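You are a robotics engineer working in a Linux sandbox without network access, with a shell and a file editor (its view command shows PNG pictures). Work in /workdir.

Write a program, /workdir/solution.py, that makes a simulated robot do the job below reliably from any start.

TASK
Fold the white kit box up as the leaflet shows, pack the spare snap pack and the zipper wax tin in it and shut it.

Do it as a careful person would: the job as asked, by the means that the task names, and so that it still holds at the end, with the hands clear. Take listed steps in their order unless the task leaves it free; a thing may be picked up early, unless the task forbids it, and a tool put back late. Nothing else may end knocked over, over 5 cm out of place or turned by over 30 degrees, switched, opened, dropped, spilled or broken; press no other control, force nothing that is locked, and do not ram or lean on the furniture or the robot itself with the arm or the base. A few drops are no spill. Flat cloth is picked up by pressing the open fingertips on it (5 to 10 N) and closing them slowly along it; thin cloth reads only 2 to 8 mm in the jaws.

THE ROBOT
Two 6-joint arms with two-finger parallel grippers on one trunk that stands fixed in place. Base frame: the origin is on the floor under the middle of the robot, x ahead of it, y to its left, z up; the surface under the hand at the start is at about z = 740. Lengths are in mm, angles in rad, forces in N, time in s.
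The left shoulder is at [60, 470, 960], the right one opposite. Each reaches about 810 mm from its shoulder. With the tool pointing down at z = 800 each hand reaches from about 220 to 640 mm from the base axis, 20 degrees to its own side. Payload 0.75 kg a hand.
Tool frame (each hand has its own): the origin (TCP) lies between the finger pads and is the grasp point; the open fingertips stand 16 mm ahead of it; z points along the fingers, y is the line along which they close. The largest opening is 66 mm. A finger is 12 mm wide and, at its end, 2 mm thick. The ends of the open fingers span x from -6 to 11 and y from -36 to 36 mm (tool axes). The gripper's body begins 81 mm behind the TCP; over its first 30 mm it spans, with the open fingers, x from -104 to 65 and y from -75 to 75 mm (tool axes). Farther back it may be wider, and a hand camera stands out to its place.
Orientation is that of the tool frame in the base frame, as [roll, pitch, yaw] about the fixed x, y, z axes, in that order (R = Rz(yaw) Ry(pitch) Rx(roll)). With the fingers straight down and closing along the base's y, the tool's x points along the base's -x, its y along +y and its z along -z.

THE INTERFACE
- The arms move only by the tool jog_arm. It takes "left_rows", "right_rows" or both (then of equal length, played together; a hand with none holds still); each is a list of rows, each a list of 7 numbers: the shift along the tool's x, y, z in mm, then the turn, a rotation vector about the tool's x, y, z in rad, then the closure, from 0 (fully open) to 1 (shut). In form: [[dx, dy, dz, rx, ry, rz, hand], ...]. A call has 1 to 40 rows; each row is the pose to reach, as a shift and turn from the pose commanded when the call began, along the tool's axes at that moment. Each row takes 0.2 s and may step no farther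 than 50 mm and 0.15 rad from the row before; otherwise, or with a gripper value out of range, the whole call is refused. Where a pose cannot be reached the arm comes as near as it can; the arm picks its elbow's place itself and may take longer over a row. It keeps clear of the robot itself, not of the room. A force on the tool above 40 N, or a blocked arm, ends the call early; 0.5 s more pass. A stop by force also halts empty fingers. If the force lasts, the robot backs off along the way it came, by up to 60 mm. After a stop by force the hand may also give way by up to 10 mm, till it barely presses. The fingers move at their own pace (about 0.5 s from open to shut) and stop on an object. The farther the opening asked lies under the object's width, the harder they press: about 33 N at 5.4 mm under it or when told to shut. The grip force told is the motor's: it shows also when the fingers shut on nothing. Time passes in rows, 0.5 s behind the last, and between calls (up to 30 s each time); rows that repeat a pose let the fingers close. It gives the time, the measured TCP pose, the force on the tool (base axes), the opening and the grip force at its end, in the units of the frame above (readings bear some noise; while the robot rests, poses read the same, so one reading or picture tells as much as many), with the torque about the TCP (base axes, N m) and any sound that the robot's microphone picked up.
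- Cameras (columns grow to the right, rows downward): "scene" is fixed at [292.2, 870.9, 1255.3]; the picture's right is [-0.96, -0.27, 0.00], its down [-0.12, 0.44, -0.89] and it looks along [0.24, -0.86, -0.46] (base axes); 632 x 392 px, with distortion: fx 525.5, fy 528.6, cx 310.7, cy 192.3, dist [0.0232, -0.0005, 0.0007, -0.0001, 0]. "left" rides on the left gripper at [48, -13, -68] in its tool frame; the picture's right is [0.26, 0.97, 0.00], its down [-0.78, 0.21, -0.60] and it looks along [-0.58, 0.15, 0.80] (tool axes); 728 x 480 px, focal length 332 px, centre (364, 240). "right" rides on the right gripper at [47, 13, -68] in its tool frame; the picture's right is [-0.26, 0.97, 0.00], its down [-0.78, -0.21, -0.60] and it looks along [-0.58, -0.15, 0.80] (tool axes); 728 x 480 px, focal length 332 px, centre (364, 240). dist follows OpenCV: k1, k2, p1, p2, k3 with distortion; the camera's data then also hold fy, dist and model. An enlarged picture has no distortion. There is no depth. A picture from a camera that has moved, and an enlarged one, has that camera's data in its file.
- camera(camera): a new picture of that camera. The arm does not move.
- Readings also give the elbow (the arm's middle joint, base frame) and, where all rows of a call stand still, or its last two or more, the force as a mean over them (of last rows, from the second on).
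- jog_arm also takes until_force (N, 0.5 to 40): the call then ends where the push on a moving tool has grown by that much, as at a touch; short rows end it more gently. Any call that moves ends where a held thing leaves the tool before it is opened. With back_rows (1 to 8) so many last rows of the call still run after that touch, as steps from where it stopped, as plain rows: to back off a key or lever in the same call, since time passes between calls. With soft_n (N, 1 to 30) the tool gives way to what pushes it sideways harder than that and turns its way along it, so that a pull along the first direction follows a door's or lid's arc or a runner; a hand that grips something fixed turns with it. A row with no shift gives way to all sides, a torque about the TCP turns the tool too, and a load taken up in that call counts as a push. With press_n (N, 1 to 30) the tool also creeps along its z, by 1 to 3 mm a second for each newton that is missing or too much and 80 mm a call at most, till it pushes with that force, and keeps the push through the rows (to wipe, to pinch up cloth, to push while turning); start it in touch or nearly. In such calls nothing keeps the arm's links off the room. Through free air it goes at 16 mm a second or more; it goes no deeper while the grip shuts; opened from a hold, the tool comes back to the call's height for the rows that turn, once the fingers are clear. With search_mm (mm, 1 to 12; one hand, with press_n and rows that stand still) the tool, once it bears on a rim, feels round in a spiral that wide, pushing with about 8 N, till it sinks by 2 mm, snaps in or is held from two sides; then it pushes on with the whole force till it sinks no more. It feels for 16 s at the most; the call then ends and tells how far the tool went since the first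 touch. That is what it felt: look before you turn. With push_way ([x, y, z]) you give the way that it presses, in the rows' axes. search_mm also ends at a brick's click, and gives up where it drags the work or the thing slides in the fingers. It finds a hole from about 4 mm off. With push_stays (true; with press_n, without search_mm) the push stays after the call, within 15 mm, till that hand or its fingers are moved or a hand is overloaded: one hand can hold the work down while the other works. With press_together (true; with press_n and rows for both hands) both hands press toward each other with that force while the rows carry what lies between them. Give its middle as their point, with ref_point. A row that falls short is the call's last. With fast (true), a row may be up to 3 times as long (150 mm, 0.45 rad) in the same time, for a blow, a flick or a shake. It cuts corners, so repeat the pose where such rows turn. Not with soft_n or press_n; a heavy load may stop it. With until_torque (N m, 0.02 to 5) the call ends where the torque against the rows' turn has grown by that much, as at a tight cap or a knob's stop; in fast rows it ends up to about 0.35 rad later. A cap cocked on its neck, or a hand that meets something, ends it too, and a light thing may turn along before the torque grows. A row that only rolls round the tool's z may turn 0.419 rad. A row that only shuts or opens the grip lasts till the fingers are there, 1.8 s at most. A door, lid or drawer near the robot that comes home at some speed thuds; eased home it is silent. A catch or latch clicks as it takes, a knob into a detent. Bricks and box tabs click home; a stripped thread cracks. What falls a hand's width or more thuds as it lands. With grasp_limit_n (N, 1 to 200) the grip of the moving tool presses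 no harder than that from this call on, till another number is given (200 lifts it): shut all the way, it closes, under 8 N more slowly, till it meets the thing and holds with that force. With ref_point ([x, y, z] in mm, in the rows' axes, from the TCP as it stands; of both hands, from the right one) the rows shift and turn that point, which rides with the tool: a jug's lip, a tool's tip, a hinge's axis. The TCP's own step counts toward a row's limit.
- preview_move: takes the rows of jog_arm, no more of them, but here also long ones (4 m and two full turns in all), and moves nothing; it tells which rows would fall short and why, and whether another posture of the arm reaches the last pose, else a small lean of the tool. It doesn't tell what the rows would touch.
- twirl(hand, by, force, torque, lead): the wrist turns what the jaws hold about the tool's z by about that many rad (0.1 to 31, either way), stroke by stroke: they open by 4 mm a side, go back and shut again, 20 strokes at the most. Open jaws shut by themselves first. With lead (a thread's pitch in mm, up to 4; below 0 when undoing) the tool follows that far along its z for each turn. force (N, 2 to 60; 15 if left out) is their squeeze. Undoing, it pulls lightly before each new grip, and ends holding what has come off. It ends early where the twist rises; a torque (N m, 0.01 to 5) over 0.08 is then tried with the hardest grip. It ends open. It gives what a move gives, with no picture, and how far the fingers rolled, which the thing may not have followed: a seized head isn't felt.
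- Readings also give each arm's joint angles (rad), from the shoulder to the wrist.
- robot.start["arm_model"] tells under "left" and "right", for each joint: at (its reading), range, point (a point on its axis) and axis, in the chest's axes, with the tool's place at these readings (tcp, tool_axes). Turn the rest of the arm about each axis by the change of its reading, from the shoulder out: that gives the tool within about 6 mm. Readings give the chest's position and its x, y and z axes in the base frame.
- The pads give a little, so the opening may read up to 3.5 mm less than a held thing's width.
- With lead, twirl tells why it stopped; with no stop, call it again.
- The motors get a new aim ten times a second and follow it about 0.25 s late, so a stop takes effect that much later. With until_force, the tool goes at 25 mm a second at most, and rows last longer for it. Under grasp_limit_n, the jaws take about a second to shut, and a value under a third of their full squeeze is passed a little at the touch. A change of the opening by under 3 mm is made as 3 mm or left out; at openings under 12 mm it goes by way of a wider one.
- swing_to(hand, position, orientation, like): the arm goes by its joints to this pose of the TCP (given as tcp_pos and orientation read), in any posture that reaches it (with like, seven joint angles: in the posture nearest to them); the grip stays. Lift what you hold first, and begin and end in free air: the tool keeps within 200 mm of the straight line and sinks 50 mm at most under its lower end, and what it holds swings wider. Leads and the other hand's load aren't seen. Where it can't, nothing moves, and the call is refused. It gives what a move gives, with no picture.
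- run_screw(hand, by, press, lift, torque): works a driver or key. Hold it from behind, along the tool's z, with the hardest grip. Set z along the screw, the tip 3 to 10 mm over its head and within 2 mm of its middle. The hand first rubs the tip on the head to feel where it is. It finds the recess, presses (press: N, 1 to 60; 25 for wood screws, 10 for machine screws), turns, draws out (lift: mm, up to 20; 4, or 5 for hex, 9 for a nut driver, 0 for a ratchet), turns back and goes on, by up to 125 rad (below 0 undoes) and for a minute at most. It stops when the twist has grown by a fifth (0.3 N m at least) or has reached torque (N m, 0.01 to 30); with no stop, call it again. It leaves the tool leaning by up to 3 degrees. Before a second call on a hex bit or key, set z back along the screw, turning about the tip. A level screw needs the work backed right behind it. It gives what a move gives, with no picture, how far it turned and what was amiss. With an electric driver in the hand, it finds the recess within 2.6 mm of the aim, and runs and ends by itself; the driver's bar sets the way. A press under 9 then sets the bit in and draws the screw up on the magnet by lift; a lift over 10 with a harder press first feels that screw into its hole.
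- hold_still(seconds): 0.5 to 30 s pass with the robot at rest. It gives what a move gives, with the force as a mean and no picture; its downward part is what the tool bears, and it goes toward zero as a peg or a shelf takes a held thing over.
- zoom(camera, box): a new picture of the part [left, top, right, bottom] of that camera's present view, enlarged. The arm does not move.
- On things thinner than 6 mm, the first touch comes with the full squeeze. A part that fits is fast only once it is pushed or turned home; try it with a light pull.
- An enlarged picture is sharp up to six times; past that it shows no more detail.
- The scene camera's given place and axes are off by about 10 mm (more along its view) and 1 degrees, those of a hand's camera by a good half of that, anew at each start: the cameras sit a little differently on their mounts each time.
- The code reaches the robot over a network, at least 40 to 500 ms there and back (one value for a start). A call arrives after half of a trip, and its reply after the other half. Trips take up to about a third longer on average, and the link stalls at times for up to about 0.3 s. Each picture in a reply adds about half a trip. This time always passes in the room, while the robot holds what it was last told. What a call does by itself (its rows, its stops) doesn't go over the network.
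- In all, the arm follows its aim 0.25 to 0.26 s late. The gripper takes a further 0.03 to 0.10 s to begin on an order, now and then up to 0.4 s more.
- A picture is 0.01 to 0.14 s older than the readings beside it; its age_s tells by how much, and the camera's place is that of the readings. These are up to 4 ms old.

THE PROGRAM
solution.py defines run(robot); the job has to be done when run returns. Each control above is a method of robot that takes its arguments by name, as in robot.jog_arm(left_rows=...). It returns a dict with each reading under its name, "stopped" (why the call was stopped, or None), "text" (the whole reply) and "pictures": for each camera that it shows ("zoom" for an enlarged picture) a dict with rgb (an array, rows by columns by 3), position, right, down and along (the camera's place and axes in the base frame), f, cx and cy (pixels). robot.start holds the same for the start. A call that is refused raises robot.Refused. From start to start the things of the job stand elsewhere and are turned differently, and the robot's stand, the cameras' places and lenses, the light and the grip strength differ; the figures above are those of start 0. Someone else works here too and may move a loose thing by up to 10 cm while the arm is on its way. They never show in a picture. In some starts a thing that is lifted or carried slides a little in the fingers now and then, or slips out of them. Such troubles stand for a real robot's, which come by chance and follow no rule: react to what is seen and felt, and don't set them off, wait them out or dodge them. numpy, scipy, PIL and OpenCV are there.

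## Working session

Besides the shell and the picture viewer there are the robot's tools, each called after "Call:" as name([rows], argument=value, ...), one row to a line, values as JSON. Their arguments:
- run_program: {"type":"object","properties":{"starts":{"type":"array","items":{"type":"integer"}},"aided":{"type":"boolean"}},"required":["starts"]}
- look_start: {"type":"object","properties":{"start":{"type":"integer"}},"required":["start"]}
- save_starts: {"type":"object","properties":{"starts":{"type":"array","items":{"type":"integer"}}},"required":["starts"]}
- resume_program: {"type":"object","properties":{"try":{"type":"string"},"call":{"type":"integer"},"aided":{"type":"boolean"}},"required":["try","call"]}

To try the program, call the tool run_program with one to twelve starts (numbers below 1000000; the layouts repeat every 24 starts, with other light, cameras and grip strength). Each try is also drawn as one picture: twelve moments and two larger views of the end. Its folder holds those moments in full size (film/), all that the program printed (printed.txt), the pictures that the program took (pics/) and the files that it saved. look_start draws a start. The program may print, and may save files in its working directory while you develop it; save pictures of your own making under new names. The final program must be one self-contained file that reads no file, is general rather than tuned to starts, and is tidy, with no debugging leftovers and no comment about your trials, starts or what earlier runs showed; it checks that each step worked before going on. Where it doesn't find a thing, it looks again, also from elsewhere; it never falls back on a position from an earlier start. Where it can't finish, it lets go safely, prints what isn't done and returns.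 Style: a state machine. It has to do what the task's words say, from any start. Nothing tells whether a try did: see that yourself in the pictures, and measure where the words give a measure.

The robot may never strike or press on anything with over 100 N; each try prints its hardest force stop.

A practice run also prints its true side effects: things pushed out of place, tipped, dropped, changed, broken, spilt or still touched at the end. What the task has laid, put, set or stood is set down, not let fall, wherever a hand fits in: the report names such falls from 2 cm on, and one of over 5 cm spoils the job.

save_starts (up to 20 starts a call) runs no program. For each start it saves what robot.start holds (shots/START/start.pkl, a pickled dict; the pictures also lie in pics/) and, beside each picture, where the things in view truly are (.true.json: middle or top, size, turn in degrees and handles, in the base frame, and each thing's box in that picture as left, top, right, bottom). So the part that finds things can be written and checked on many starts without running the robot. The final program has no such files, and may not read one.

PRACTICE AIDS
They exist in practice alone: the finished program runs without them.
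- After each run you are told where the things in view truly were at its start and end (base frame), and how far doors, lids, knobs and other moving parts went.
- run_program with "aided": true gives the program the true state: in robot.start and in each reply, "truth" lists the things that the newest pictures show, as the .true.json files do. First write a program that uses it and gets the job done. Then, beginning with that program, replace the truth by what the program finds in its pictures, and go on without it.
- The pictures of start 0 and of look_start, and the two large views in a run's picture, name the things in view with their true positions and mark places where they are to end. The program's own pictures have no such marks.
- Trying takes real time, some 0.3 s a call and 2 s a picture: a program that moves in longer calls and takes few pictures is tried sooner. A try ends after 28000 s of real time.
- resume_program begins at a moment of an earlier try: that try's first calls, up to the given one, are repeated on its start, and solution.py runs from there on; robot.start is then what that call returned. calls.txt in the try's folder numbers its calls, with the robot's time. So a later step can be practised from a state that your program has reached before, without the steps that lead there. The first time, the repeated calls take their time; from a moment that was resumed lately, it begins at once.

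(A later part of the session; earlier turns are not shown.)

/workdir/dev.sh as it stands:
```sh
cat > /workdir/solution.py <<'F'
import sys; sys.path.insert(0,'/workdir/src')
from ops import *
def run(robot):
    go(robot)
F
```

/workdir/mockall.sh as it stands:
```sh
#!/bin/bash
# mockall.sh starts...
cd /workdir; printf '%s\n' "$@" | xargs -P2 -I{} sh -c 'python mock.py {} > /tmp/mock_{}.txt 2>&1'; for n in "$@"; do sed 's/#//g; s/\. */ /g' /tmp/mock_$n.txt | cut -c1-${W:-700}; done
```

```bash
cd /workdir && sh dev.sh && (W=3000 ./mockall.sh $(seq 0 13) $(seq 15 23) 14 > /tmp/mockall_out.txt 2>&1 &) ; cat src/job.py src/pack.py
```

```text
from pack import *
# ---8<---
# ---------------------------------------------------------------- the job

# For each kind of panel: how far it is turned, for how many seconds, how far at most, where it should come to rest, and where at least.
BENDS = {"side": (158, 6, 168, 88.5, 85), "front": (92, 3, 92, 45, 28), "wing": (168, 5, 176, 97, 92),
         "flap": (120, 2, 135, 60, 48), "back": (97, 4, 100, 40, 28)}
ATTEMPTS = 7
# The states that do the job, in their order, and what each does.
STEPS = {"survey": "finding the box", "sides": "raising the sides", "ears": "turning the ears in", "front": "raising the front wall",
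         "roll": "rolling the front wall in", "lock": "locking its tabs", "wings": "folding the lid's wings",
         "flap": "folding the lid's flap", "back": "raising the back wall", "pack": "packing the snap pack and the tin",
         "lower": "lowering the lid", "tuck": "tucking the flap in", "shut": "pressing the lid shut"}


class Job(Packer):
    """The state machine. Each state does one thing, looks at the result, and names the state to go on with."""

    def __init__(self, robot):
        super().__init__(robot)
        self.tops = {name: bend[0] for name, bend in BENDS.items()}
        self.attempts = Counter()
        self.state = "survey"

    def attempt(self, what):
        self.attempts[what] += 1
        if self.attempts[what] > ATTEMPTS:
            raise GiveUp(f"{what} did not work")

    def bend(self, *names):
        """Folds the first of the panels that does not stand high enough yet; tells whether there was one."""
        _, seconds, most, rest, least = BENDS[kind(names[0])]
        for name in names:
            if self.box.angles[name] < least:
                self.attempt(f"folding {name}")
                self.turn_up(name, self.tops[kind(name)], seconds, rest)
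                self.look()
                self.misses[name] += self.box.angles[name] < 10
                if self.box.angles[name] > 0.7 * rest:
                    self.tops[kind(name)] = min(most, self.tops[kind(name)] + (rest - self.box.angles[name]) / SET)
                return True
        return False

    def survey(self):
        self.attempt(STEPS["survey"])
        self.calibrate()
        self.look()
        return "sides"

    def sides(self):
        return "sides" if self.bend(("side", -1), ("side", 1)) else "ears"

    def ears(self):
        for s, w in itertools.product((-1, 1), (1, -1)):
            if self.box.angles["ear", s, w] < 65:
                self.attempt(f"folding {'ear', s, w}")
                self.fold_ear(s, w)
                self.look()
                return "ears"
        return "front"

    def front(self):
        return "front" if self.bend("front") else "roll"

    def roll(self):
        self.attempt(STEPS["roll"])
        self.roll_front()
        return "lock" if self.stays_rolled() else "roll"

    def stays_rolled(self):
        self.box = self.box.bent(ROLLED)
        self.unsure = ["front"] if self.clicks >= 2 else ["front", "top", "inner"]
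        self.look()
        if rolled := self.box.angles["front"] > 80 and self.curl() > 150:
            self.box = self.box.bent(ROLLED)
        return rolled

    def lock(self):
        """Presses the tabs home. If their clicks are not heard, it presses over each and looks whether the wall stays rolled."""
        self.attempt(STEPS["lock"])
        for across in (0, 47, -47):
            self.lock_tabs(across)
            if self.clicks >= 2:
                break
        return "wings" if self.stays_rolled() else "roll"

    def wings(self):
        return "wings" if self.bend(("wing", -1), ("wing", 1)) else "flap"

    def flap(self):
        return "flap" if self.bend("flap") else "back"

    def back(self):
        return "back" if self.slope() < 35 and self.bend("back") else "pack"

    def pack(self):
        for item in self.items:
            if not item.seen:
                self.search(item)
            item.in_box = inv(self.box.T) @ item.T if item.put and self.lies_inside(item) else None
        if not any(item.put for item in self.items):
            self.arrange(lambda rig: rig.plan_shut(), *STATIONS["lid"])
        if not (left := [item for item in self.items if not item.packed]):
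            return "lower"
        item = min(left, key=lambda item: (not self.can_transfer(item, self.places_inside(item)), self.room.depth(item.T[:3, 3])))
        if not self.can_transfer(item, self.places_inside(item)):
            plan = Packer.plan_transfer if item.put else Packer.plan_fetch
            self.arrange(lambda rig: plan(rig, item, rig.places_inside(item)), *STATIONS["lid"])
        self.shift(item, self.places_inside(item))
        return "pack"

    def shift(self, item, places):
        """Takes a thing to one of the places, or draws it nearer if it lies too far off for that."""
        if self.can_transfer(item, places):
            self.attempt(f"taking the {item.name}")
            self.transfer(item, places)
        else:
            self.attempt(f"drawing the {item.name} nearer")
            self.fetch(item, places)
        self.look()

    def lower(self):
        self.attempt(STEPS["lower"])
        if self.slope() > 159:
            self.reach_for_lid()
            return "shut"
        self.lower_lid()
        return "tuck"

    def tuck(self):
        self.attempt(STEPS["tuck"])
        self.poise_lid()
        if self.tuck_flap(min(122, 107 + 3 * self.attempts[STEPS["tuck"]])) and self.flap_inside():
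            return "shut"
        self.turn_lid(TUCK_SLOPE, 20, [0])
        return "tuck"

    def shut(self):
        self.press_lid()
        self.wait(3)
        self.look()
        return "done" if self.slope() > 172 else "lower"

    def make_room(self):
        """Sets the things to pack aside, out of the way of the folding."""
        for item in self.items:
            if not item.seen:
                self.search(item)
        if all(item.put for item in self.items):
            raise Stuck("there is no place on the table where the hands have room for it")
        while loose := [item for item in self.items if not item.put]:
            item = min(loose, key=lambda item: self.room.depth(item.T[:3, 3]))
            self.shift(item, self.places_aside(item))
        return self.state

    def recover(self):
        self.back_off()
        if self.state != "survey":
            self.look()
        return "lower" if self.state in ("tuck", "shut") else self.state

    def back_off(self):
        """Puts back a thing that is still held, lets go of the card, and takes the hands away."""
        if self.held and self.holds_item():
            self.set_down(self.held[2])
        self.held = None
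        for hand in HANDS:
            self.grip(hand, min(OPEN, self[hand].gap + 20) if self[hand].gap > EMPTY else 0, grasp_limit_n=200)
        self.park(*HANDS)

    def run(self):
        """Goes from state to state. After a trouble it takes the hands away, looks, and takes the state up again."""
        step = None
        while self.state != "done":
            try:
                following, step = (step or getattr(self, self.state))(), None
                if following != self.state:
                    self.state, self.blocked = following, []
            except Crowded:
                step = self.make_room
            except (Stuck, ValueError, self.robot.Refused) as trouble:
                print(f"While {STEPS[self.state]}: {trouble}.")
                self.attempt(f"getting on with {STEPS[self.state]}")
                self.blocked += [self.box] * isinstance(trouble, Blocked)
                step = self.recover

    def give_up(self, reason):
        left = list(STEPS.values())[list(STEPS).index(self.state):]
        print(f"Giving up, as {reason}. Not done: {', '.join(left)}.")
        try:
            self.back_off()
        except (Stuck, self.robot.Refused) as trouble:
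            print(f"The hands are not clear: {trouble}.")


def run(robot):
    job = Job(robot)
    try:
        job.run()
        print("The box is folded, packed and shut.")
    except GiveUp as reason:
        job.give_up(reason)
from craft import *
# ---8<---
# ---------------------------------------------------------------- packing and shutting

SQUEEZE = 14.0
FLAP = 45.8
TUCK_SLOPE = 149


class Packer(Folder):
    """Puts the things into the box and shuts it."""

    def __init__(self, robot):
        super().__init__(robot)
        self.held = self.on_lid = None

    # -- packing

    def lies_inside(self, item):
        """Whether the thing lies on the box's floor, clear of where the wings and the flap come down."""
        corners = apply(inv(self.box.T) @ item.T, item.corners)
        return np.abs(corners[:, 0]).max() < 75 and np.abs(corners[:, 1] - 5).max() < 56

    def places_inside(self, item):
        """Where on the box's floor the thing may be put, beside what lies there already."""
        taken = [apply(other.in_box, other.corners)[:, 0] for other in self.items if other.packed]
        half, places = item.corners[:, 0].max(), []
        for side in (1, -1):
            inner = max((side * corners).max() for corners in taken) if taken else -np.inf
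            if inner + 2 * half + 5 < 72:
                across = np.clip((inner + 72) / 2, abs(item.across), 70 - half) if taken else abs(item.across)
                places.append(self.box.T @ pose(p=[side * across, 3, 2 * HALF_CARD]))
        return places

    def places_aside(self, item):
        """Free places on the table, as far out along its edge as each hand reaches on its own side."""
        trial, places = self.without(item), []
        taken = np.vstack([card_points(self.box), trial.obstacles])
        spots = sorted(itertools.product(range(50, 320, 10), range(330, 900, 10)), key=lambda spot: 2 * spot[0] - spot[1])
        grasps = [grasp for grasp, turns in item.grasps() if 0 in turns]
        for hand, side in zip(HANDS, (1, -1)):
            points = filter(self.room.bare, (self.table_point(depth, side * across) for depth, across in spots))
            poses = (pose(rot(Z * turn * RAD), point) for point in points for turn in range(0, 180, 15))
            free = (T for T in poses if (np.abs(apply(inv(T), taken)) - item.corners.max(0))[:, :2].max(1).min() > 10)
            reached = (T for T in free if any(trial.allowed(hand, [Step(pose(p=up * Z) @ T @ grasp, OPEN) for up in (0, 80)])
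                                              for grasp in grasps))
            places += itertools.islice(reached, 4)
        return places

    def without(self, item, leeway=0):
        """The same scene, in which the thing is no obstacle and the hand may go so much nearer to the table's back."""
        trial = copy.copy(self)
        trial.items = [other for other in self.items if other is not item]
        trial.room = copy.copy(self.room)
        trial.room.back += leeway
        return trial

    def plan_transfer(self, item, places):
        """A hand, and its poses for taking the thing and for setting it down at one of the places."""
        trial, options = self.without(item, 10 * item.put), []
        walls = np.vstack([standing(self.box)] + [apply(self.box.T @ other.in_box, other.points) for other in self.items if other.packed])

        def fits(hand, step, room):
            return trial.passable(hand, [step]) and clearance(hand, step, walls) > room
        for hand, (grasp, turns) in itertools.product(HANDS, item.grasps()):
            pick = next((step for gap in (OPEN, item.width + 10) if fits(hand, step := Step(item.T @ grasp, gap), 3)), None)
            for turn, place in itertools.product(turns, places) if pick else ():
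                put = Step(place @ pose(rot(Z * turn * RAD)) @ grasp, item.width + 9)
                if fits(hand, put, 1):
                    spare = min(0.3, *(self[hand].spare(step.T) for step in (pick, put)))
                    wrist = abs(joints(hand, pick.T)[5] - joints(hand, put.T)[5])
                    options.append((spare - 2 * (1 + grasp[2, 2]) - 0.03 * wrist, hand, pick, put))
        if not options:
            raise Stuck(f"no hand can take the {item.name} to its place")
        return max(options, key=lambda option: option[0])[1:]

    def can_transfer(self, item, places):
        return bool(self.imagine(self.box, lambda rig: rig.plan_transfer(item, places)))

    def aim_at(self, hand, item):
        """Looks at the thing from the hand above it; tells whether it lies where it was thought to."""
        view = self.picture(hand)
        share, T = item.fit(view, item.T, 10)
        if share < 0.5:
            self.spot_items([view, self.picture("scene")])
            return False
        moved, item.T = offset(T, item.T), T
        return np.linalg.norm(moved[:2]) < 8 and abs(moved[5]) < 0.15

    def transfer(self, item, places):
        """Takes the thing and sets it down at one of the places, carrying it as low as the walls allow."""
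        for _ in range(4):
            hand, pick, put = self.plan_transfer(item, places)
            self.approach(**{hand: pick.shifted(70 * Z)})
            before = item.T
            if self.aim_at(hand, item):
                break
            if not item.seen:
                raise Stuck(f"the {item.name} is no longer there")
        else:
            raise Stuck(f"the {item.name} does not stay in one place")
        pick = Step(item.T @ inv(before) @ pick.T, pick.gap)
        self.place(60, **{hand: [pick.shifted(30 * Z), pick]})
        self.grip(hand, 0, grasp_limit_n=SQUEEZE)
        self.held, item.put = (hand, item, pick), False
        self.probe(hand, pick)
        self.carry_item([Step(pick.shifted(70 * Z).T, 0.0)], 80)
        self.set_down(put, self.confirm)
        item.put = True
        self.park(hand)

    def holds_item(self):
        hand, item, _ = self.held
        return item.width - 7 < self[hand].gap < item.width + 4

    def carry_item(self, way, speed):
        hand, item, _ = self.held
        if not (self.holds_item() and self.place(speed, 2.5, **{hand: way}) and self.holds_item()):
            raise Stuck(f"the {item.name} is not in the fingers")

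    def set_down(self, put, check=None):
        """Takes the held thing over the walls to a place, lowers it until it is borne there, and lets it go."""
        hand, item, pick = self.held
        self.carry_item(self.route(hand, self[hand].step, Step(put.shifted(68 * Z).T, 0.0), 1, TABLE + 72), 150)
        if check:
            check()
        self.carry_item([Step(put.shifted(8 * Z).T, 0.0)], 60)
        self.move(20, **{hand: [Step(put.T, 0.0, -1.5 * Z)]})
        self.probe(hand, put)
        self.grip(hand, put.gap, grasp_limit_n=200)
        self.held, item.T = None, put.T @ inv(pick.T) @ item.T
        self.move(60, True, **{hand: [self[hand].step.shifted(70 * Z)]})

    def plan_fetch(self, item, places):
        """A way for a fingertip to draw a far thing over the table to where a hand can take it to one of the places."""
        top = apply(item.T, THICKNESS * Z) - 8 * lift(self.room.inward)
        trial = self.without(item, max(10, self.room.depth(top) + 28 - self.room.back))
        others = np.vstack([card_points(self.box), trial.obstacles])
        hand = min(HANDS, key=lambda hand: np.linalg.norm(top - SHOULDER[hand]))
        heading, there = heading_of(top - SHOULDER[hand]), copy.copy(item)
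        shifts = [rot(Z * (heading + turn) * RAD) @ X * -far for far in range(50, 200, 35) for turn in range(-75, 76, 15)]
        room = min(48, np.linalg.norm((others - top)[:, :2], axis=1).min() - 3)
        shifts.sort(key=lambda shift: max(500, np.linalg.norm((top + shift - SHOULDER[hand])[:2])) + 0.2 * np.linalg.norm(shift))
        for shift in shifts:
            there.T = pose(p=0.8 * shift) @ item.T
            gaps = np.linalg.norm((others[:, None] - [top + shift * t for t in (0.25, 0.5, 0.75, 1)])[..., :2], axis=-1)
            if gaps.min() < room or self.room.depth(top + shift) < 60 or not self.without(item).can_transfer(there, places):
                continue
            for pitch, swing, roll in itertools.product((75, 65, 58, 52), (0, -15, 15), (0, 90, -90, 150, -150)):
                way = [fingertip(pointing(heading + swing, pitch, roll), top + shift * t) for t in np.linspace(0, 1, 5)]
                way.insert(0, Step(way[0].shifted(60 * Z).T, OPEN))
                if trial.allowed(hand, way) and widest_turn(hand, way) < 0.8:
                    if all(clearance(hand, step, standing(self.box)) > 8 for step in way):
                        return hand, way
        raise Stuck(f"the {item.name} is out of reach")

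    def fetch(self, item, places):
        hand, (over, *way) = self.plan_fetch(item, places)
        self.approach(**{hand: over})
        before = item.T
        if self.aim_at(hand, item):
            way = [step.shifted(item.T[:3, 3] - before[:3, 3]) for step in way]
            self.place(60, **{hand: [way[0].shifted(10 * Z)]})
            self.move(30, **{hand: [way[0], Step(way[0].T, 0.0, -6 * Z)]})
            self.move(50, **{hand: [Step(step.T, 0.0, -6 * Z) for step in way[1:]]})
            self.release(hand)
        self.park(hand)

    # -- shutting

    def slope(self):
        return self.box.angles["back"] + self.box.angles["lid"]

    def closed_to(self, slope, flap=None):
        """The box with its lid turned so far over from flat, the back wall having gone first."""
        back = min(90, slope - ramp(slope, (40, 0), (100, 10)))
        return self.box.bent({"back": back, "lid": slope - back, "flap": flap or self.box.angles["flap"]})

    def closer(self, slope, swing, flip):
        """The shut fingers on the outside of the lid. They begin at its end and slide toward its crease."""
        point = apply(self.closed_to(slope).frames()["lid"], [0, LID_END - ramp(slope, (60, 12), (125, 63)), -HALF_CARD])
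        R = Crease(self.box, "back").facing(ramp(slope, (90, 32), (150, 50)), swing, flip)
        return Step(holding(R, [2.5, 0, TIP], point), 0.0)

    def tucks(self, top):
        """Ways for the free hand: a fence before the front wall, then the upright back of a finger pushes the flap's edge in."""
        crease, back = Crease(self.box, "front"), self.box.T[:3, 1]
        box = self.box if abs(self.slope() - TUCK_SLOPE) < 8 else self.closed_to(TUCK_SLOPE)
        first = np.clip(box.angles["flap"], 50, 70) - 12
        edges = [apply(box.bent({"flap": flap}).frames()["flap"], [0, LID_END + FLAP, -HALF_CARD])
                 for flap in np.linspace(first, top + TUCK_SLOPE - box.angles["back"] - box.angles["lid"], 8)]
        points = [edge - min(below, edge[2] - TABLE - 64) * Z for edge, below in zip(edges, np.linspace(7, 12, 8))]
        for swing, flip, pitch in itertools.product(SWINGS, (90, -90), (45, 55)):
            low, steep = (crease.facing(p, swing, flip) for p in (pitch, 72))
            corner = [2.5, math.copysign(2, steep[:, 1] @ back), TIP]
            fence = Step(holding(low, corner, self.box.point(0, -69, 45)), 0.0)
            arc = [Step(holding(steep, corner, point), 0.0) for point in points]
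            yield [fence.shifted(-30 * back), fence], [arc[0].shifted(-25 * back)], arc

    def plan_tuck(self, hand, turned, top):
        """The free hand's way, clear of the hand on the lid."""
        swept = np.vstack([standing(self.closed_to(slope), ["front", "top", "inner"]) for slope in range(TUCK_SLOPE, 105, -8)])
        taken = Sweep(hand, [self.closer(slope, *turned) for slope in (TUCK_SLOPE, 166)])
        ways = ((fence, start, arc) for fence, start, arc in self.tucks(top)
                if taken.leaves(arc[-1]) > 6 and clearance(OTHER[hand], fence[-1], swept) > 5)
        return self.choose(OTHER[hand], ways, standing(self.box, carried_by("back")), 0)

    def plan_shut(self):
        """The hand for the lid and how it is turned, and the other hand's way to its place as a fence."""
        hand = Crease(self.box, "back").hand()
        for turned in itertools.product(SWINGS, (90, -90)):
            way = [self.closer(slope, *turned) for slope in np.linspace(25, 180, 12)]
            if self.passable(hand, way):
                if tuck := self.imagine(self.box, lambda rig: rig.plan_tuck(hand, turned, 113)):
                    return hand, turned, tuck[0]
        raise Stuck("the hands have no room to shut the box")

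    def insist(self, hand, goal, way, forces):
        """Pushes harder while the fingertip stays behind its goal; gives how far behind it is in the end."""
        for force in forces:
            if (tip_of(goal.T) - self[hand].tip) @ way > 2.5:
                self.probe(hand, goal)
                self.work(20, hand, [Step(goal.T, 0.0, force * way)])
        self.probe(hand, goal)
        return (tip_of(goal.T) - self[hand].tip) @ way

    def turn_lid(self, slope, speed, forces):
        """Takes the finger on the lid to a slope, bearing down with one force after the other; tells whether the lid came along."""
        hand, turned = self.on_lid
        slopes = np.linspace(self.slope(), slope, 2 + round(abs(slope - self.slope()) / 10))[1:]
        way = [Step(self.closer(s, *turned).T, 0.0, -forces[0] * Z) for s in slopes]
        self.unsure = ["back", "lid"]
        self.work(speed, hand, way)
        self.box = self.closed_to(slope)
        return self.insist(hand, way[-1], -Z, forces[1:]) < 5

    def reach_for_lid(self):
        """Sets one hand behind the lid and the other as a fence before the front wall; gives the fence's way back."""
        hand, turned, fence = self.arrange(lambda rig: rig.plan_shut(), *STATIONS["lid"])
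        first = self.closer(self.slope() - 15, *turned)
        self.on_lid = hand, turned
        self.approach(**{hand: first.shifted(30 * self.box.T[:3, 1]), OTHER[hand]: fence[0]})
        self.place(50, **{hand: [first], OTHER[hand]: fence[1:]})
        return {OTHER[hand]: fence[:1]}

    def lower_lid(self):
        """Pushes the back wall upright and the lid over until its flap hangs just above the front wall."""
        away = self.reach_for_lid()
        self.turn_lid(TUCK_SLOPE, 40, (0, 1.5, 3, 5, 7))
        self.move(60, True, **away)

    def poise_lid(self):
        """Looks at the lid and corrects it: too low, the flap meets the wall; too high, the finger slips under the flap."""
        for _ in range(3):
            self.follow()
            self.unsure = ["back", "lid"]
            if abs(self.slope() - TUCK_SLOPE) < 4.5 or self.slope() > 170:
                return
            self.turn_lid(TUCK_SLOPE, 20, (0, 1.5, 3, 5) if self.slope() < TUCK_SLOPE else [0])

    def tuck_flap(self, top):
        """Bends the flap in with the free hand and lowers the lid with it; tells whether the lid went down freely."""
        hand, back = OTHER[self.on_lid[0]], self.box.T[:3, 1]
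        fence, start, arc = self.plan_tuck(*self.on_lid, top)
        if widest_turn(hand, [self[hand].step] + start) > 1.5:
            self.approach(**{hand: start[0]})
        self.place(60, **{hand: start})
        self.work(25, hand, arc)
        self.insist(hand, arc[-1], back, (0.7, 1.4, 2.1))
        free = self.turn_lid(166, 20, (3, 5, 7, 9))
        self.move(50, True, **{hand: [arc[-1].shifted(10 * Z - 45 * back), Step(fence[0].shifted(-30 * back).T, OPEN)]})
        return free

    def flap_inside(self):
        """Whether the front wall looks even. A flap that sticks out ends there in a bright edge, with a shadow under it."""
        view = self.picture(OTHER[self.on_lid[0]])
        across, height = np.meshgrid(np.arange(-56, 57, 4), np.arange(8, 47))
        colours, seen = view.colours(apply(self.box.T, np.stack([across, np.full(across.shape, -68), height], -1)))
        light = np.log(colours.mean(-1)[:, seen.all(0)] + 8)
        return light.size > 0 and np.median(light[4:] - light[:-4], axis=1).max() < 0.8

    def press_lid(self):
        hand, turned = self.on_lid
        self.turn_lid(180, 20, (0, 2, 4, 6))
        self.move(20, **{hand: [Step(self.closer(180, *turned).T, 0.0, self[hand].push - 3 * Z)]})
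        self.probe(hand)
        self.wait(6)
        self.box = self.box.bent(SHUT)
        self.release(hand)
        self.park(OTHER[hand])
        self.park(hand)
```

```bash
cd /workdir && cat src/craft.py
```

```text
from rig import *
from collections import Counter
# ---8<---
# ---------------------------------------------------------------- folding

WALL = 55.0
LID_END = 244.9
SET = 0.6
EMPTY = 0.8
FRONT_EARS = [("ear", s, -1) for s in (1, -1)]
ROLLED = {"front": 90, "top": 85, "inner": 95, ("side", 1): 90, ("side", -1): 90} | dict.fromkeys(FRONT_EARS, 90)
SWINGS = (0, 10, -10, 20, -20, 30, -30)
# Where the upper and the lower fingertip go to roll the front wall: how far in from its foot, and how high.
ROLL = [(-96, 40, -97.2, 38.4), (-75, 68, -76.2, 66.4), (-53, 88, -81, 48), (-25, 101, -59, 52), (-1, 104, -36, 54), (19, 100, -18, 51),
        (35, 88, -13, 46), (45, 73, -11, 40), (48, 57, -9, 27), (46, 42, -6, 15), (39, 28, -4.5, 13), (29, 18, -4.5, 13), (17, 13, -4, 13)]
# The same for a wall that has been rolled before and has sprung back into a hook.
ROLL_AGAIN = [(-52, 76, -92, 21), (-14, 84, -54, 29), (13, 90, -25, 36), (34, 88, -8, 42), (42, 72, -4, 38), (44, 57, -4, 27),
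              (42, 42, -4, 16)] + ROLL[-3:]


# For a finger that turns a panel up: the panel's length, where along its crease it may be taken, and where it is pushed.
REACH = {"side": (WALL, (-80, 50), (43, -10)), "front": (116, (-74, 74), (43, 0)), "wing": (47.3, (184, 214), (35, 196)),
         "flap": (45.8, (-61, 61), (34, -30)), "back": (178.2, (-76, 76), (165, 0))}
# Where the box may lie for a step: how deep on the table, how turned against the edge, and how far to the left.
STATIONS = {"side": ((52, 46, 58, 40), (-90, -95, -85), (50, 20, 80)),
            "front": ((56, 50, 64, 44), (-8, -12, -4), (20, 0, 50, -20, 80)),
            "roll": ((60, 75, 50), (-8, -12, -4), (20, 0, 50, -20, 80)),
            "wing": ((180, 186, 174), (90, 95, 85), (0, 30, -30, 60)),
            "flap": ((122, 116, 104, 92), (20, 16, 12), (-50, -20, -80, 10)),
            "back": ((116, 122, 104, 92, 80), (20, 16, 12, 8), (-50, -20, -80, 10)),
            "lid": ((120, 100, 150), (10, 20, 0, -15), (0, -40, 40, 80))}
# How far below the table's top a finger goes in under a panel's edge: the deepest that there is room for.
DIPS = (12, 8.5, 6)
ALONG_EDGE = (0, 50, -50, 100, -100, 150, -150, 200, -200, 250, -250)


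def holding_spots(name):
    """Where a finger may hold the card down while the panel is turned up, the best places first."""
    if name == "flap":
        return [(u, v) for v in (168, 156) for u in (35, 50, 20)]
    if kind(name) == "wing":
        return [(-name[1] * u, v) for u in (10, 30, 50) for v in (160, 148)]
    if kind(name) == "side":
        return [(-name[1] * u, v) for u in (22, 0) for v in (12, -12, 35)]
    spots = itertools.product((-45, -22, 0, 22, 45), (-35, -12, 12, 35))
    return sorted(spots, key=lambda spot: (name == "front") * abs(spot[1] - 25) + 0.2 * math.hypot(*spot))


def ramp(x, *pairs):
    return float(np.interp(x, *zip(*pairs)))


class Crease:
    """A level crease. Points are given from a place on it: so far out from it, and so high above it."""

    def __init__(self, box, name, along=0.0):
        parent, point, axis, _ = PANELS[name]
        T = box.frames()[parent]
        self.axis = T[:3, :2] @ axis
        self.out = np.cross(Z, self.axis)
        self.along = T[:3, :2] @ np.abs(axis)
        self.centre = apply(T, lift(point)) + along * self.along

    def at(self, out, height, along=0.0):
        return self.centre + out * self.out + height * Z + along * self.along

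    def around(self, radius, angle, behind=2.5, along=0.0):
        """A point behind the panel when that stands at the angle."""
        cosine, sine = math.cos(angle * RAD), math.sin(angle * RAD)
        return self.at(radius * cosine + behind * sine, radius * sine - behind * cosine, along)

    def facing(self, pitch, swing, flip):
        """The tool's axes with the fingers' faces along the crease, pointing down across it and by swing along it."""
        return pointing(heading_of(-self.out), pitch, flip) @ rot(Y * swing * RAD)

    def hand(self):
        """The hand on whose side the panel lies."""
        return "left" if self.out[1] > 0 else "right"


class Folder(Rig):
    """Folds the creases of the box, one hand holding it down while the other works."""

    def __init__(self, robot):
        super().__init__(robot)
        self.misses = Counter()
        self.blocked = []

    # -- placing the box for a step

    def station(self, depth, turn, across=0.0):
        """The box with its middle so deep on the table, turned against the edge, and so far to the left."""
        middle = self.table_point(depth, across)[:2]
        return self.kept_on_table(Box.at(*middle, heading_of(self.room.inward) + turn, self.box.angles))

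    def stations(self, depths, turns, acrosses):
        """All such places, the first of each list first. For a table that stands askew, mirrored and other ones follow."""
        skew = heading_of(self.room.inward)
        others = sorted(range(0, 360, 12), key=lambda turn: abs(wrap((skew + turn - self.box.yaw) * RAD)))
        more_turns = [*turns, *(180 - turn for turn in turns), *others]
        for lists in (depths, turns, acrosses), (depths[:3], more_turns, np.add(ALONG_EDGE, 3 * skew)):
            for picks in sorted(itertools.product(*map(enumerate, lists)), key=lambda picks: sum(k for k, _ in picks)):
                yield self.station(*(value for _, value in picks))

    def walled(self):
        return max(self.box.angles["side", s] for s in (-1, 1)) > 60

    def leads_to(self, goal):
        """Whether the goal is another place than the box's, within a hand's reach, and nothing to pack lies between the two."""
        if self.box.apart(goal) < 10:
            return False
        path = self.slide_path(goal)
        if np.linalg.norm(np.diff([box.point(0, 45) for box in path], axis=0), axis=1).max() > 120:
            return False
        return not self.walled() or (self.imagine(goal, lambda rig: any(rig.drags(path[:-4:-1]))) and any(self.drags(path[:2])))

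    def imagine(self, box, plan):
        """What plan gives with the box lying so, or None if it finds no way."""
        trial = copy.copy(self)
        trial.box = box
        try:
            return plan(trial)
        except Stuck:
            return None

    def untroubled(self, box):
        """Whether the arms have not been blocked again and again with the box lying about there."""
        return sum(box.apart(other) < 20 for other in self.blocked) < 2

    def arrange(self, plan, *places):
        """Gives what plan makes of the box, after moving the box to one of the places if that is needed."""
        futile = []
        for _ in range(12):
            if self.untroubled(self.box) and (found := self.imagine(self.box, plan)):
                return found
            stations = filter(self.untroubled, self.stations(*places))
            stations = (box for box in stations if all(box.apart(other) > 40 for other in futile))
            goal = next((box for box in stations if self.imagine(box, plan) and self.leads_to(box)), None)
            if goal is None or (len(futile) > 1 and not all(item.put for item in self.items)):
                raise Crowded()
            before = self.box.apart(goal)
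            if self.walled():
                self.carry(goal)
            else:
                self.slide(goal)
            self.look()
            if self.box.apart(goal) > max(22 if self.walled() else 40, before - 10):
                futile.append(goal)
        raise Stuck("the box does not get to where the hands need it")

    def drags(self, path):
        """Ways to pinch a standing wall and take the box along the path, each with how good it is."""
        walls = [((s * 86.5, v), (1, 0), [("side", s)])
                 for v in (0, 25, -25) for s in (1, -1) if self.box.angles["side", s] > 60]
        if self.box.angles["inner"] > 80:
            walls = [((u, -63.3), (0, 1), carried_by("front") + FRONT_EARS) for u in (0, 35, -35)] + walls
        for (k, (spot, normal, names)), hand, tilt, flip in itertools.product(
                enumerate(walls), HANDS, (0, 15, -15, 30, -30), (90, -90)):
            grasp = holding(rot(lift(normal) * tilt * RAD) @ pointing(heading_of(normal), 90, flip), [2.5, 0, TIP], lift(spot, 27))
            way = [Step(box.T @ grasp, 0.0) for box in path]
            way = [Step(way[0].T, 44.0)] + way + [Step(way[-1].T, 30.0)]
            spare = min(self[hand].spare(step.T) for step in way)
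            if widest_turn(hand, way) < 0.5 and self.passable(hand, way):
                if clearance(hand, way[0], standing(self.box, names)) > 4:
                    yield min(spare, 0.3) - abs(tilt) / 150 - k / 100, hand, way

    def carry(self, goal):
        """Drags the box by a wall toward the goal, as far as one hand can take it."""
        path = self.slide_path(goal)
        while not (options := list(self.drags(path))):
            if len(path) <= 2:
                raise Stuck("no hand can take the box there")
            path = path[:max(2, len(path) * 3 // 4)]
        _, hand, way = max(options, key=lambda option: option[0])
        self.approach(**{hand: way[0]})
        self.pinch(hand)
        self.place(90, **{hand: [step.shifted(3 * Z) for step in way[1:-1]] + [way[-2].shifted(Z)]})
        self.box = Box(self[hand].now @ inv(way[0].T) @ self.box.T, self.box.angles).level()
        self.grip(hand, way[-1].gap)
        self.park(hand)

    # -- one hand holds, the other works

    def choose(self, hand, ways, walls, room=4):
        """The first of the ways, each given in parts, that the hand can go without touching the walls."""
        for parts in ways:
            way = sum(parts, [])
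            if self.passable(hand, way) and all(clearance(hand, step, walls) > room for step in way):
                return parts
        raise Stuck(f"the {hand} hand finds no room")

    def helper(self, worker, spots, way, bends):
        """How the other hand can hold the box down, out of the way of the worker and of the panels as they move."""
        walls = np.vstack([standing(self.box.bent(angles)) for angles in [{}] + bends])
        taken = Sweep(worker, [self.above(worker, way[0])] + way + [self.above(worker, way[-1])])
        points = [self.box.point(u, v, 2 * HALF_CARD) for u, v in spots]
        return {OTHER[worker]: self.holder(OTHER[worker], points, taken, walls)}

    def work(self, speed, hand, way):
        """Goes a way in touch with the card. A panel that slips from between the fingers is no reason to stop."""
        for skip in range(5):
            if self.move(speed, **{hand: way}):
                return
            if "left the tool" not in self.reply["text"]:
                break
            nearest = np.argmin([np.linalg.norm(tip_of(step.T) - self[hand].tip) for step in way])
            way = way[nearest + (skip > 0):] or way[-1:]
        raise Blocked("a finger was stopped")

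    def pinch(self, hand):
        self.grip(hand, 0)
        if self[hand].gap <= EMPTY:
            raise Stuck("the fingers shut on nothing")

    def let_go(self, hand):
        """Lifts the working hand and then the holding one, and takes both out of view."""
        self.rise(hand)
        self.release(OTHER[hand])
        self.park(hand)
        self.park(OTHER[hand])

    def scoops(self, crease, length, span, dip):
        """Places along a panel's edge where it overhangs the table, with points that lead a finger under it there."""
        entry = [(38, 16), (15 - dip / 2, -dip), (4 - dip / 2, -dip), (-4 - dip / 2, 3 - dip)]
        slope = self.room.inward @ crease.along[:2]
        for overhang in (22, 18, 15, 30):
            along = -(self.room.depth(crease.at(length - 6, 0)) + overhang) / math.copysign(max(abs(slope), 0.1), slope)
            if span[0] < along < span[1] and abs(slope) > 0.5:
                yield along, [crease.at(length + out, height, along) for out, height in entry]

    # -- turning a panel up with one finger

    def shovels(self, name, top, dip):
        """Ways for a finger to get behind a panel, to turn it up to an angle, and to let it spring back."""
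        crease, now = Crease(self.box, name), self.box.angles[name]
        length, span, (radius, middle) = REACH[kind(name)]
        starts = list(self.scoops(crease, length, span, dip)) if now < 25 else [(middle, [])]
        angles = np.linspace(8 if now < 25 else now - 20, top, round(top / 7))
        # The lid's edge sticks to the finger while they meet steeply, and a push along the lid would buckle its crease.
        radii = [(20, length - 4 - dip / 2), (45, length - 12)] if name == "back" else [(30, length - 12)]
        paths = []
        for along, entry in starts:
            arc = [crease.around(ramp(angle, *radii, (60, radius)), angle,
                                 ramp(angle, (10, 4), (40, 2.5)), ramp(angle, (25, along), (70, middle))) for angle in angles]
            back = [point for point, angle in zip(arc, angles) if angle > min(SET * (top - 10) - 18, 70)][::-1]
            paths.append((entry or [arc[0] + 25 * crease.out], arc, back + [back[-1] + 25 * crease.out + 10 * Z]))
        for swing, pitch, parts, flip in itertools.product(SWINGS, (46, 54), paths, (90, -90)):
            finger = blade(crease.facing(pitch, swing, flip), np.zeros(3), crease.out)
            yield [[finger.shifted(point) for point in part] for part in parts]

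    def plan_lift(self, name, top):
        hand, ways = Crease(self.box, name).hand(), (way for dip in DIPS for way in self.shovels(name, top, dip))
        parts = self.choose(hand, ways, standing(self.box, carried_by(name) + FRONT_EARS * (name == "front")))
        bends = [{name: angle} for angle in np.linspace(0, top, 8)]
        swept = np.vstack([standing(self.box.bent(angles)) for angles in bends])
        if ((swept[:, 0] < STAND[0] - 12) & (swept[:, 2] > TABLE + 30) & (swept[:, 2] < STAND[1])).any():
            raise Stuck("the card would meet the robot's stand")
        return hand, parts, self.helper(hand, holding_spots(name), sum(parts, []), bends)

    def turn_up(self, name, top, seconds, rest):
        """Bends a panel to an angle and keeps it there for a while, so that the crease sets at about rest."""
        hand, (entry, arc, back), holder = self.arrange(lambda rig: rig.plan_lift(name, top), *STATIONS[kind(name)])
        self.press(**holder)
        self.unsure = carried_by(name) if kind(name) == "side" else [name] + ["lid"] * (name == "back")
        self.approach(**{hand: entry[0]})
        entry = [step.shifted(-min(4, 2 * self.misses[name]) * Z) for step in entry[1:]]
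        if entry and not self.place(40, 1, **{hand: entry[:-1]}):
            raise Blocked("a finger did not get under the card")
        self.probe(hand, entry[-2] if entry else None)
        self.work(30, hand, entry[-1:] + arc[:1])
        self.work(60, hand, arc[1:])
        self.wait(seconds)
        self.probe(hand, arc[-1])
        self.move(80, True, **{hand: back})
        # A side that is bent so far forces its ears back against the front and the back wall.
        self.box = self.box.bent({ear: -18 for ear in self.unsure if kind(ear) == "ear"} | {name: rest})
        self.let_go(hand)

    # -- the ears

    def twists(self, ear, bends):
        """Ways to hold an ear by its faces, far enough from its crease for a finger to fit into the fold, and turn it."""
        _, s, w = ear
        for tilt, flip in itertools.product((0, 10, -10, 14, -14), (1, -1)):
            grasp = holding(rot(Z * tilt * RAD) @ axes(-s * X, y=flip * Z), [2.5, 0, TIP], [s * 123.7, w * 101, 0])
            way = [Step(self.box.bent(angles).frames()[ear] @ grasp, 0.0) for angles in bends]
            yield [[Step(way[0].T, 42.0)] + way[1:]]

    def plan_ear(self, s, w):
        side, ear = ("side", s), ("ear", s, w)
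        hand = Crease(self.box, side).hand()
        bends = [{ear: angle, side: ramp(angle, (0, self.box.angles[side]), (40, 85))}
                 for angle in np.linspace(max(self.box.angles[ear], -12), 168, 23)]
        way, = self.choose(hand, self.twists(ear, bends), standing(self.box, [side, ear]))
        return hand, way, self.helper(hand, [(-s * u, v) for u, v in ((60, 150), (100, 195), (60, 220))], way, [])

    def fold_ear(self, s, w):
        turns = [-90 + s * turn for turn in (8, 14, 2)]
        hand, way, holder = self.arrange(lambda rig: rig.plan_ear(s, w), (55, 45), turns, (40, 10, 70))
        self.press(**holder)
        self.unsure = [("ear", s, w), ("side", s)]
        self.approach(**{hand: way[0]})
        self.pinch(hand)
        self.work(90, hand, way[1:])
        self.wait(5)
        self.work(90, hand, way[:12:-1])
        self.grip(hand, 24)
        self.box = self.box.bent({("ear", s, w): 92, ("side", s): 86})
        self.let_go(hand)

    # -- the front wall and its roll

    def curl(self):
        return self.box.angles["top"] + self.box.angles["inner"]

    def rolls(self):
        """Ways for one finger to roll the front wall's upper part in, while the other backs the wall."""
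        crease, places = Crease(self.box, "front"), ROLL_AGAIN if self.curl() > 45 else ROLL
        for swing, flip in itertools.product(SWINGS, (90, -90)):
            yield [[blade(crease.facing(math.atan2(a - c, b - d) / RAD, swing, flip), crease.at(-a, b), -crease.out,
                          max(0, math.hypot(a - c, b - d) - 2)) for a, b, c, d in places]]

    def plan_roll(self):
        hand = Crease(self.box, "front").hand()
        way, = self.choose(hand, self.rolls(), standing(self.box, carried_by("front") + FRONT_EARS))
        bends = [{"front": 90, "top": angle} for angle in (0, 30, 60, 90, 120)]
        return hand, way, self.helper(hand, [(u, v) for v in (35, 45) for u in (10, -10, 30, -30)], way, bends)

    def roll_front(self):
        """Rolls the wall in and pinches it; rocking the hand then lifts the tabs over the floor and works them into it."""
        hand, way, holder = self.arrange(lambda rig: rig.plan_roll(), *STATIONS["roll"])
        crease = Crease(self.box, "front")
        self.press(**holder)
        self.unsure = ["front", "top", "inner"]
        self.approach(**{hand: way[0]})
        self.work(45, hand, way[1:])
        self.pinch(hand)
        held, flat, self.clicks = self[hand].now, 0, 0
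        rocking = [Step(turn_about(tip_of(held) + 9 * crease.out, crease.axis * turn * RAD) @ held, 0.0) for turn in (-9, 3)]
        for _ in range(7):
            self.work(30, hand, rocking)
            self.probe(hand)
            flat += 4 < self[hand].gap < 10
            if self.clicks >= 2 or flat == 3:
                break
        self.grip(hand, 30)
        self.box = self.box.bent(ROLLED)
        self.let_go(hand)

    def presser(self, spots, height):
        """A hand and a pose for it to press on one of the spots of the box from above."""
        for spot, pitch, hand, turn in itertools.product(spots, (90, 80, 70), HANDS, (90, -90, 0, 180)):
            point = self.box.point(*spot, height)
            lean = rot(np.cross(unit(point - SHOULDER[hand]), Z) * (90 - pitch) * RAD)
            step = fingertip(lean @ pointing(self.box.yaw + turn, 90, 0), point)
            if self.passable(hand, [step]) and clearance(hand, step.shifted(8 * Z), standing(self.box)) > 4:
                return {hand: step}
        raise Stuck("no hand can press there")

    def lock_tabs(self, across):
        """Presses on the rolled wall, so that its tabs click into the floor."""
        goal = self.presser([(across, -62.5)], WALL + 3)
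        self.press(14, **goal)
        self.wait(0.5)
        self.release(*goal)
        self.park(*goal)
```

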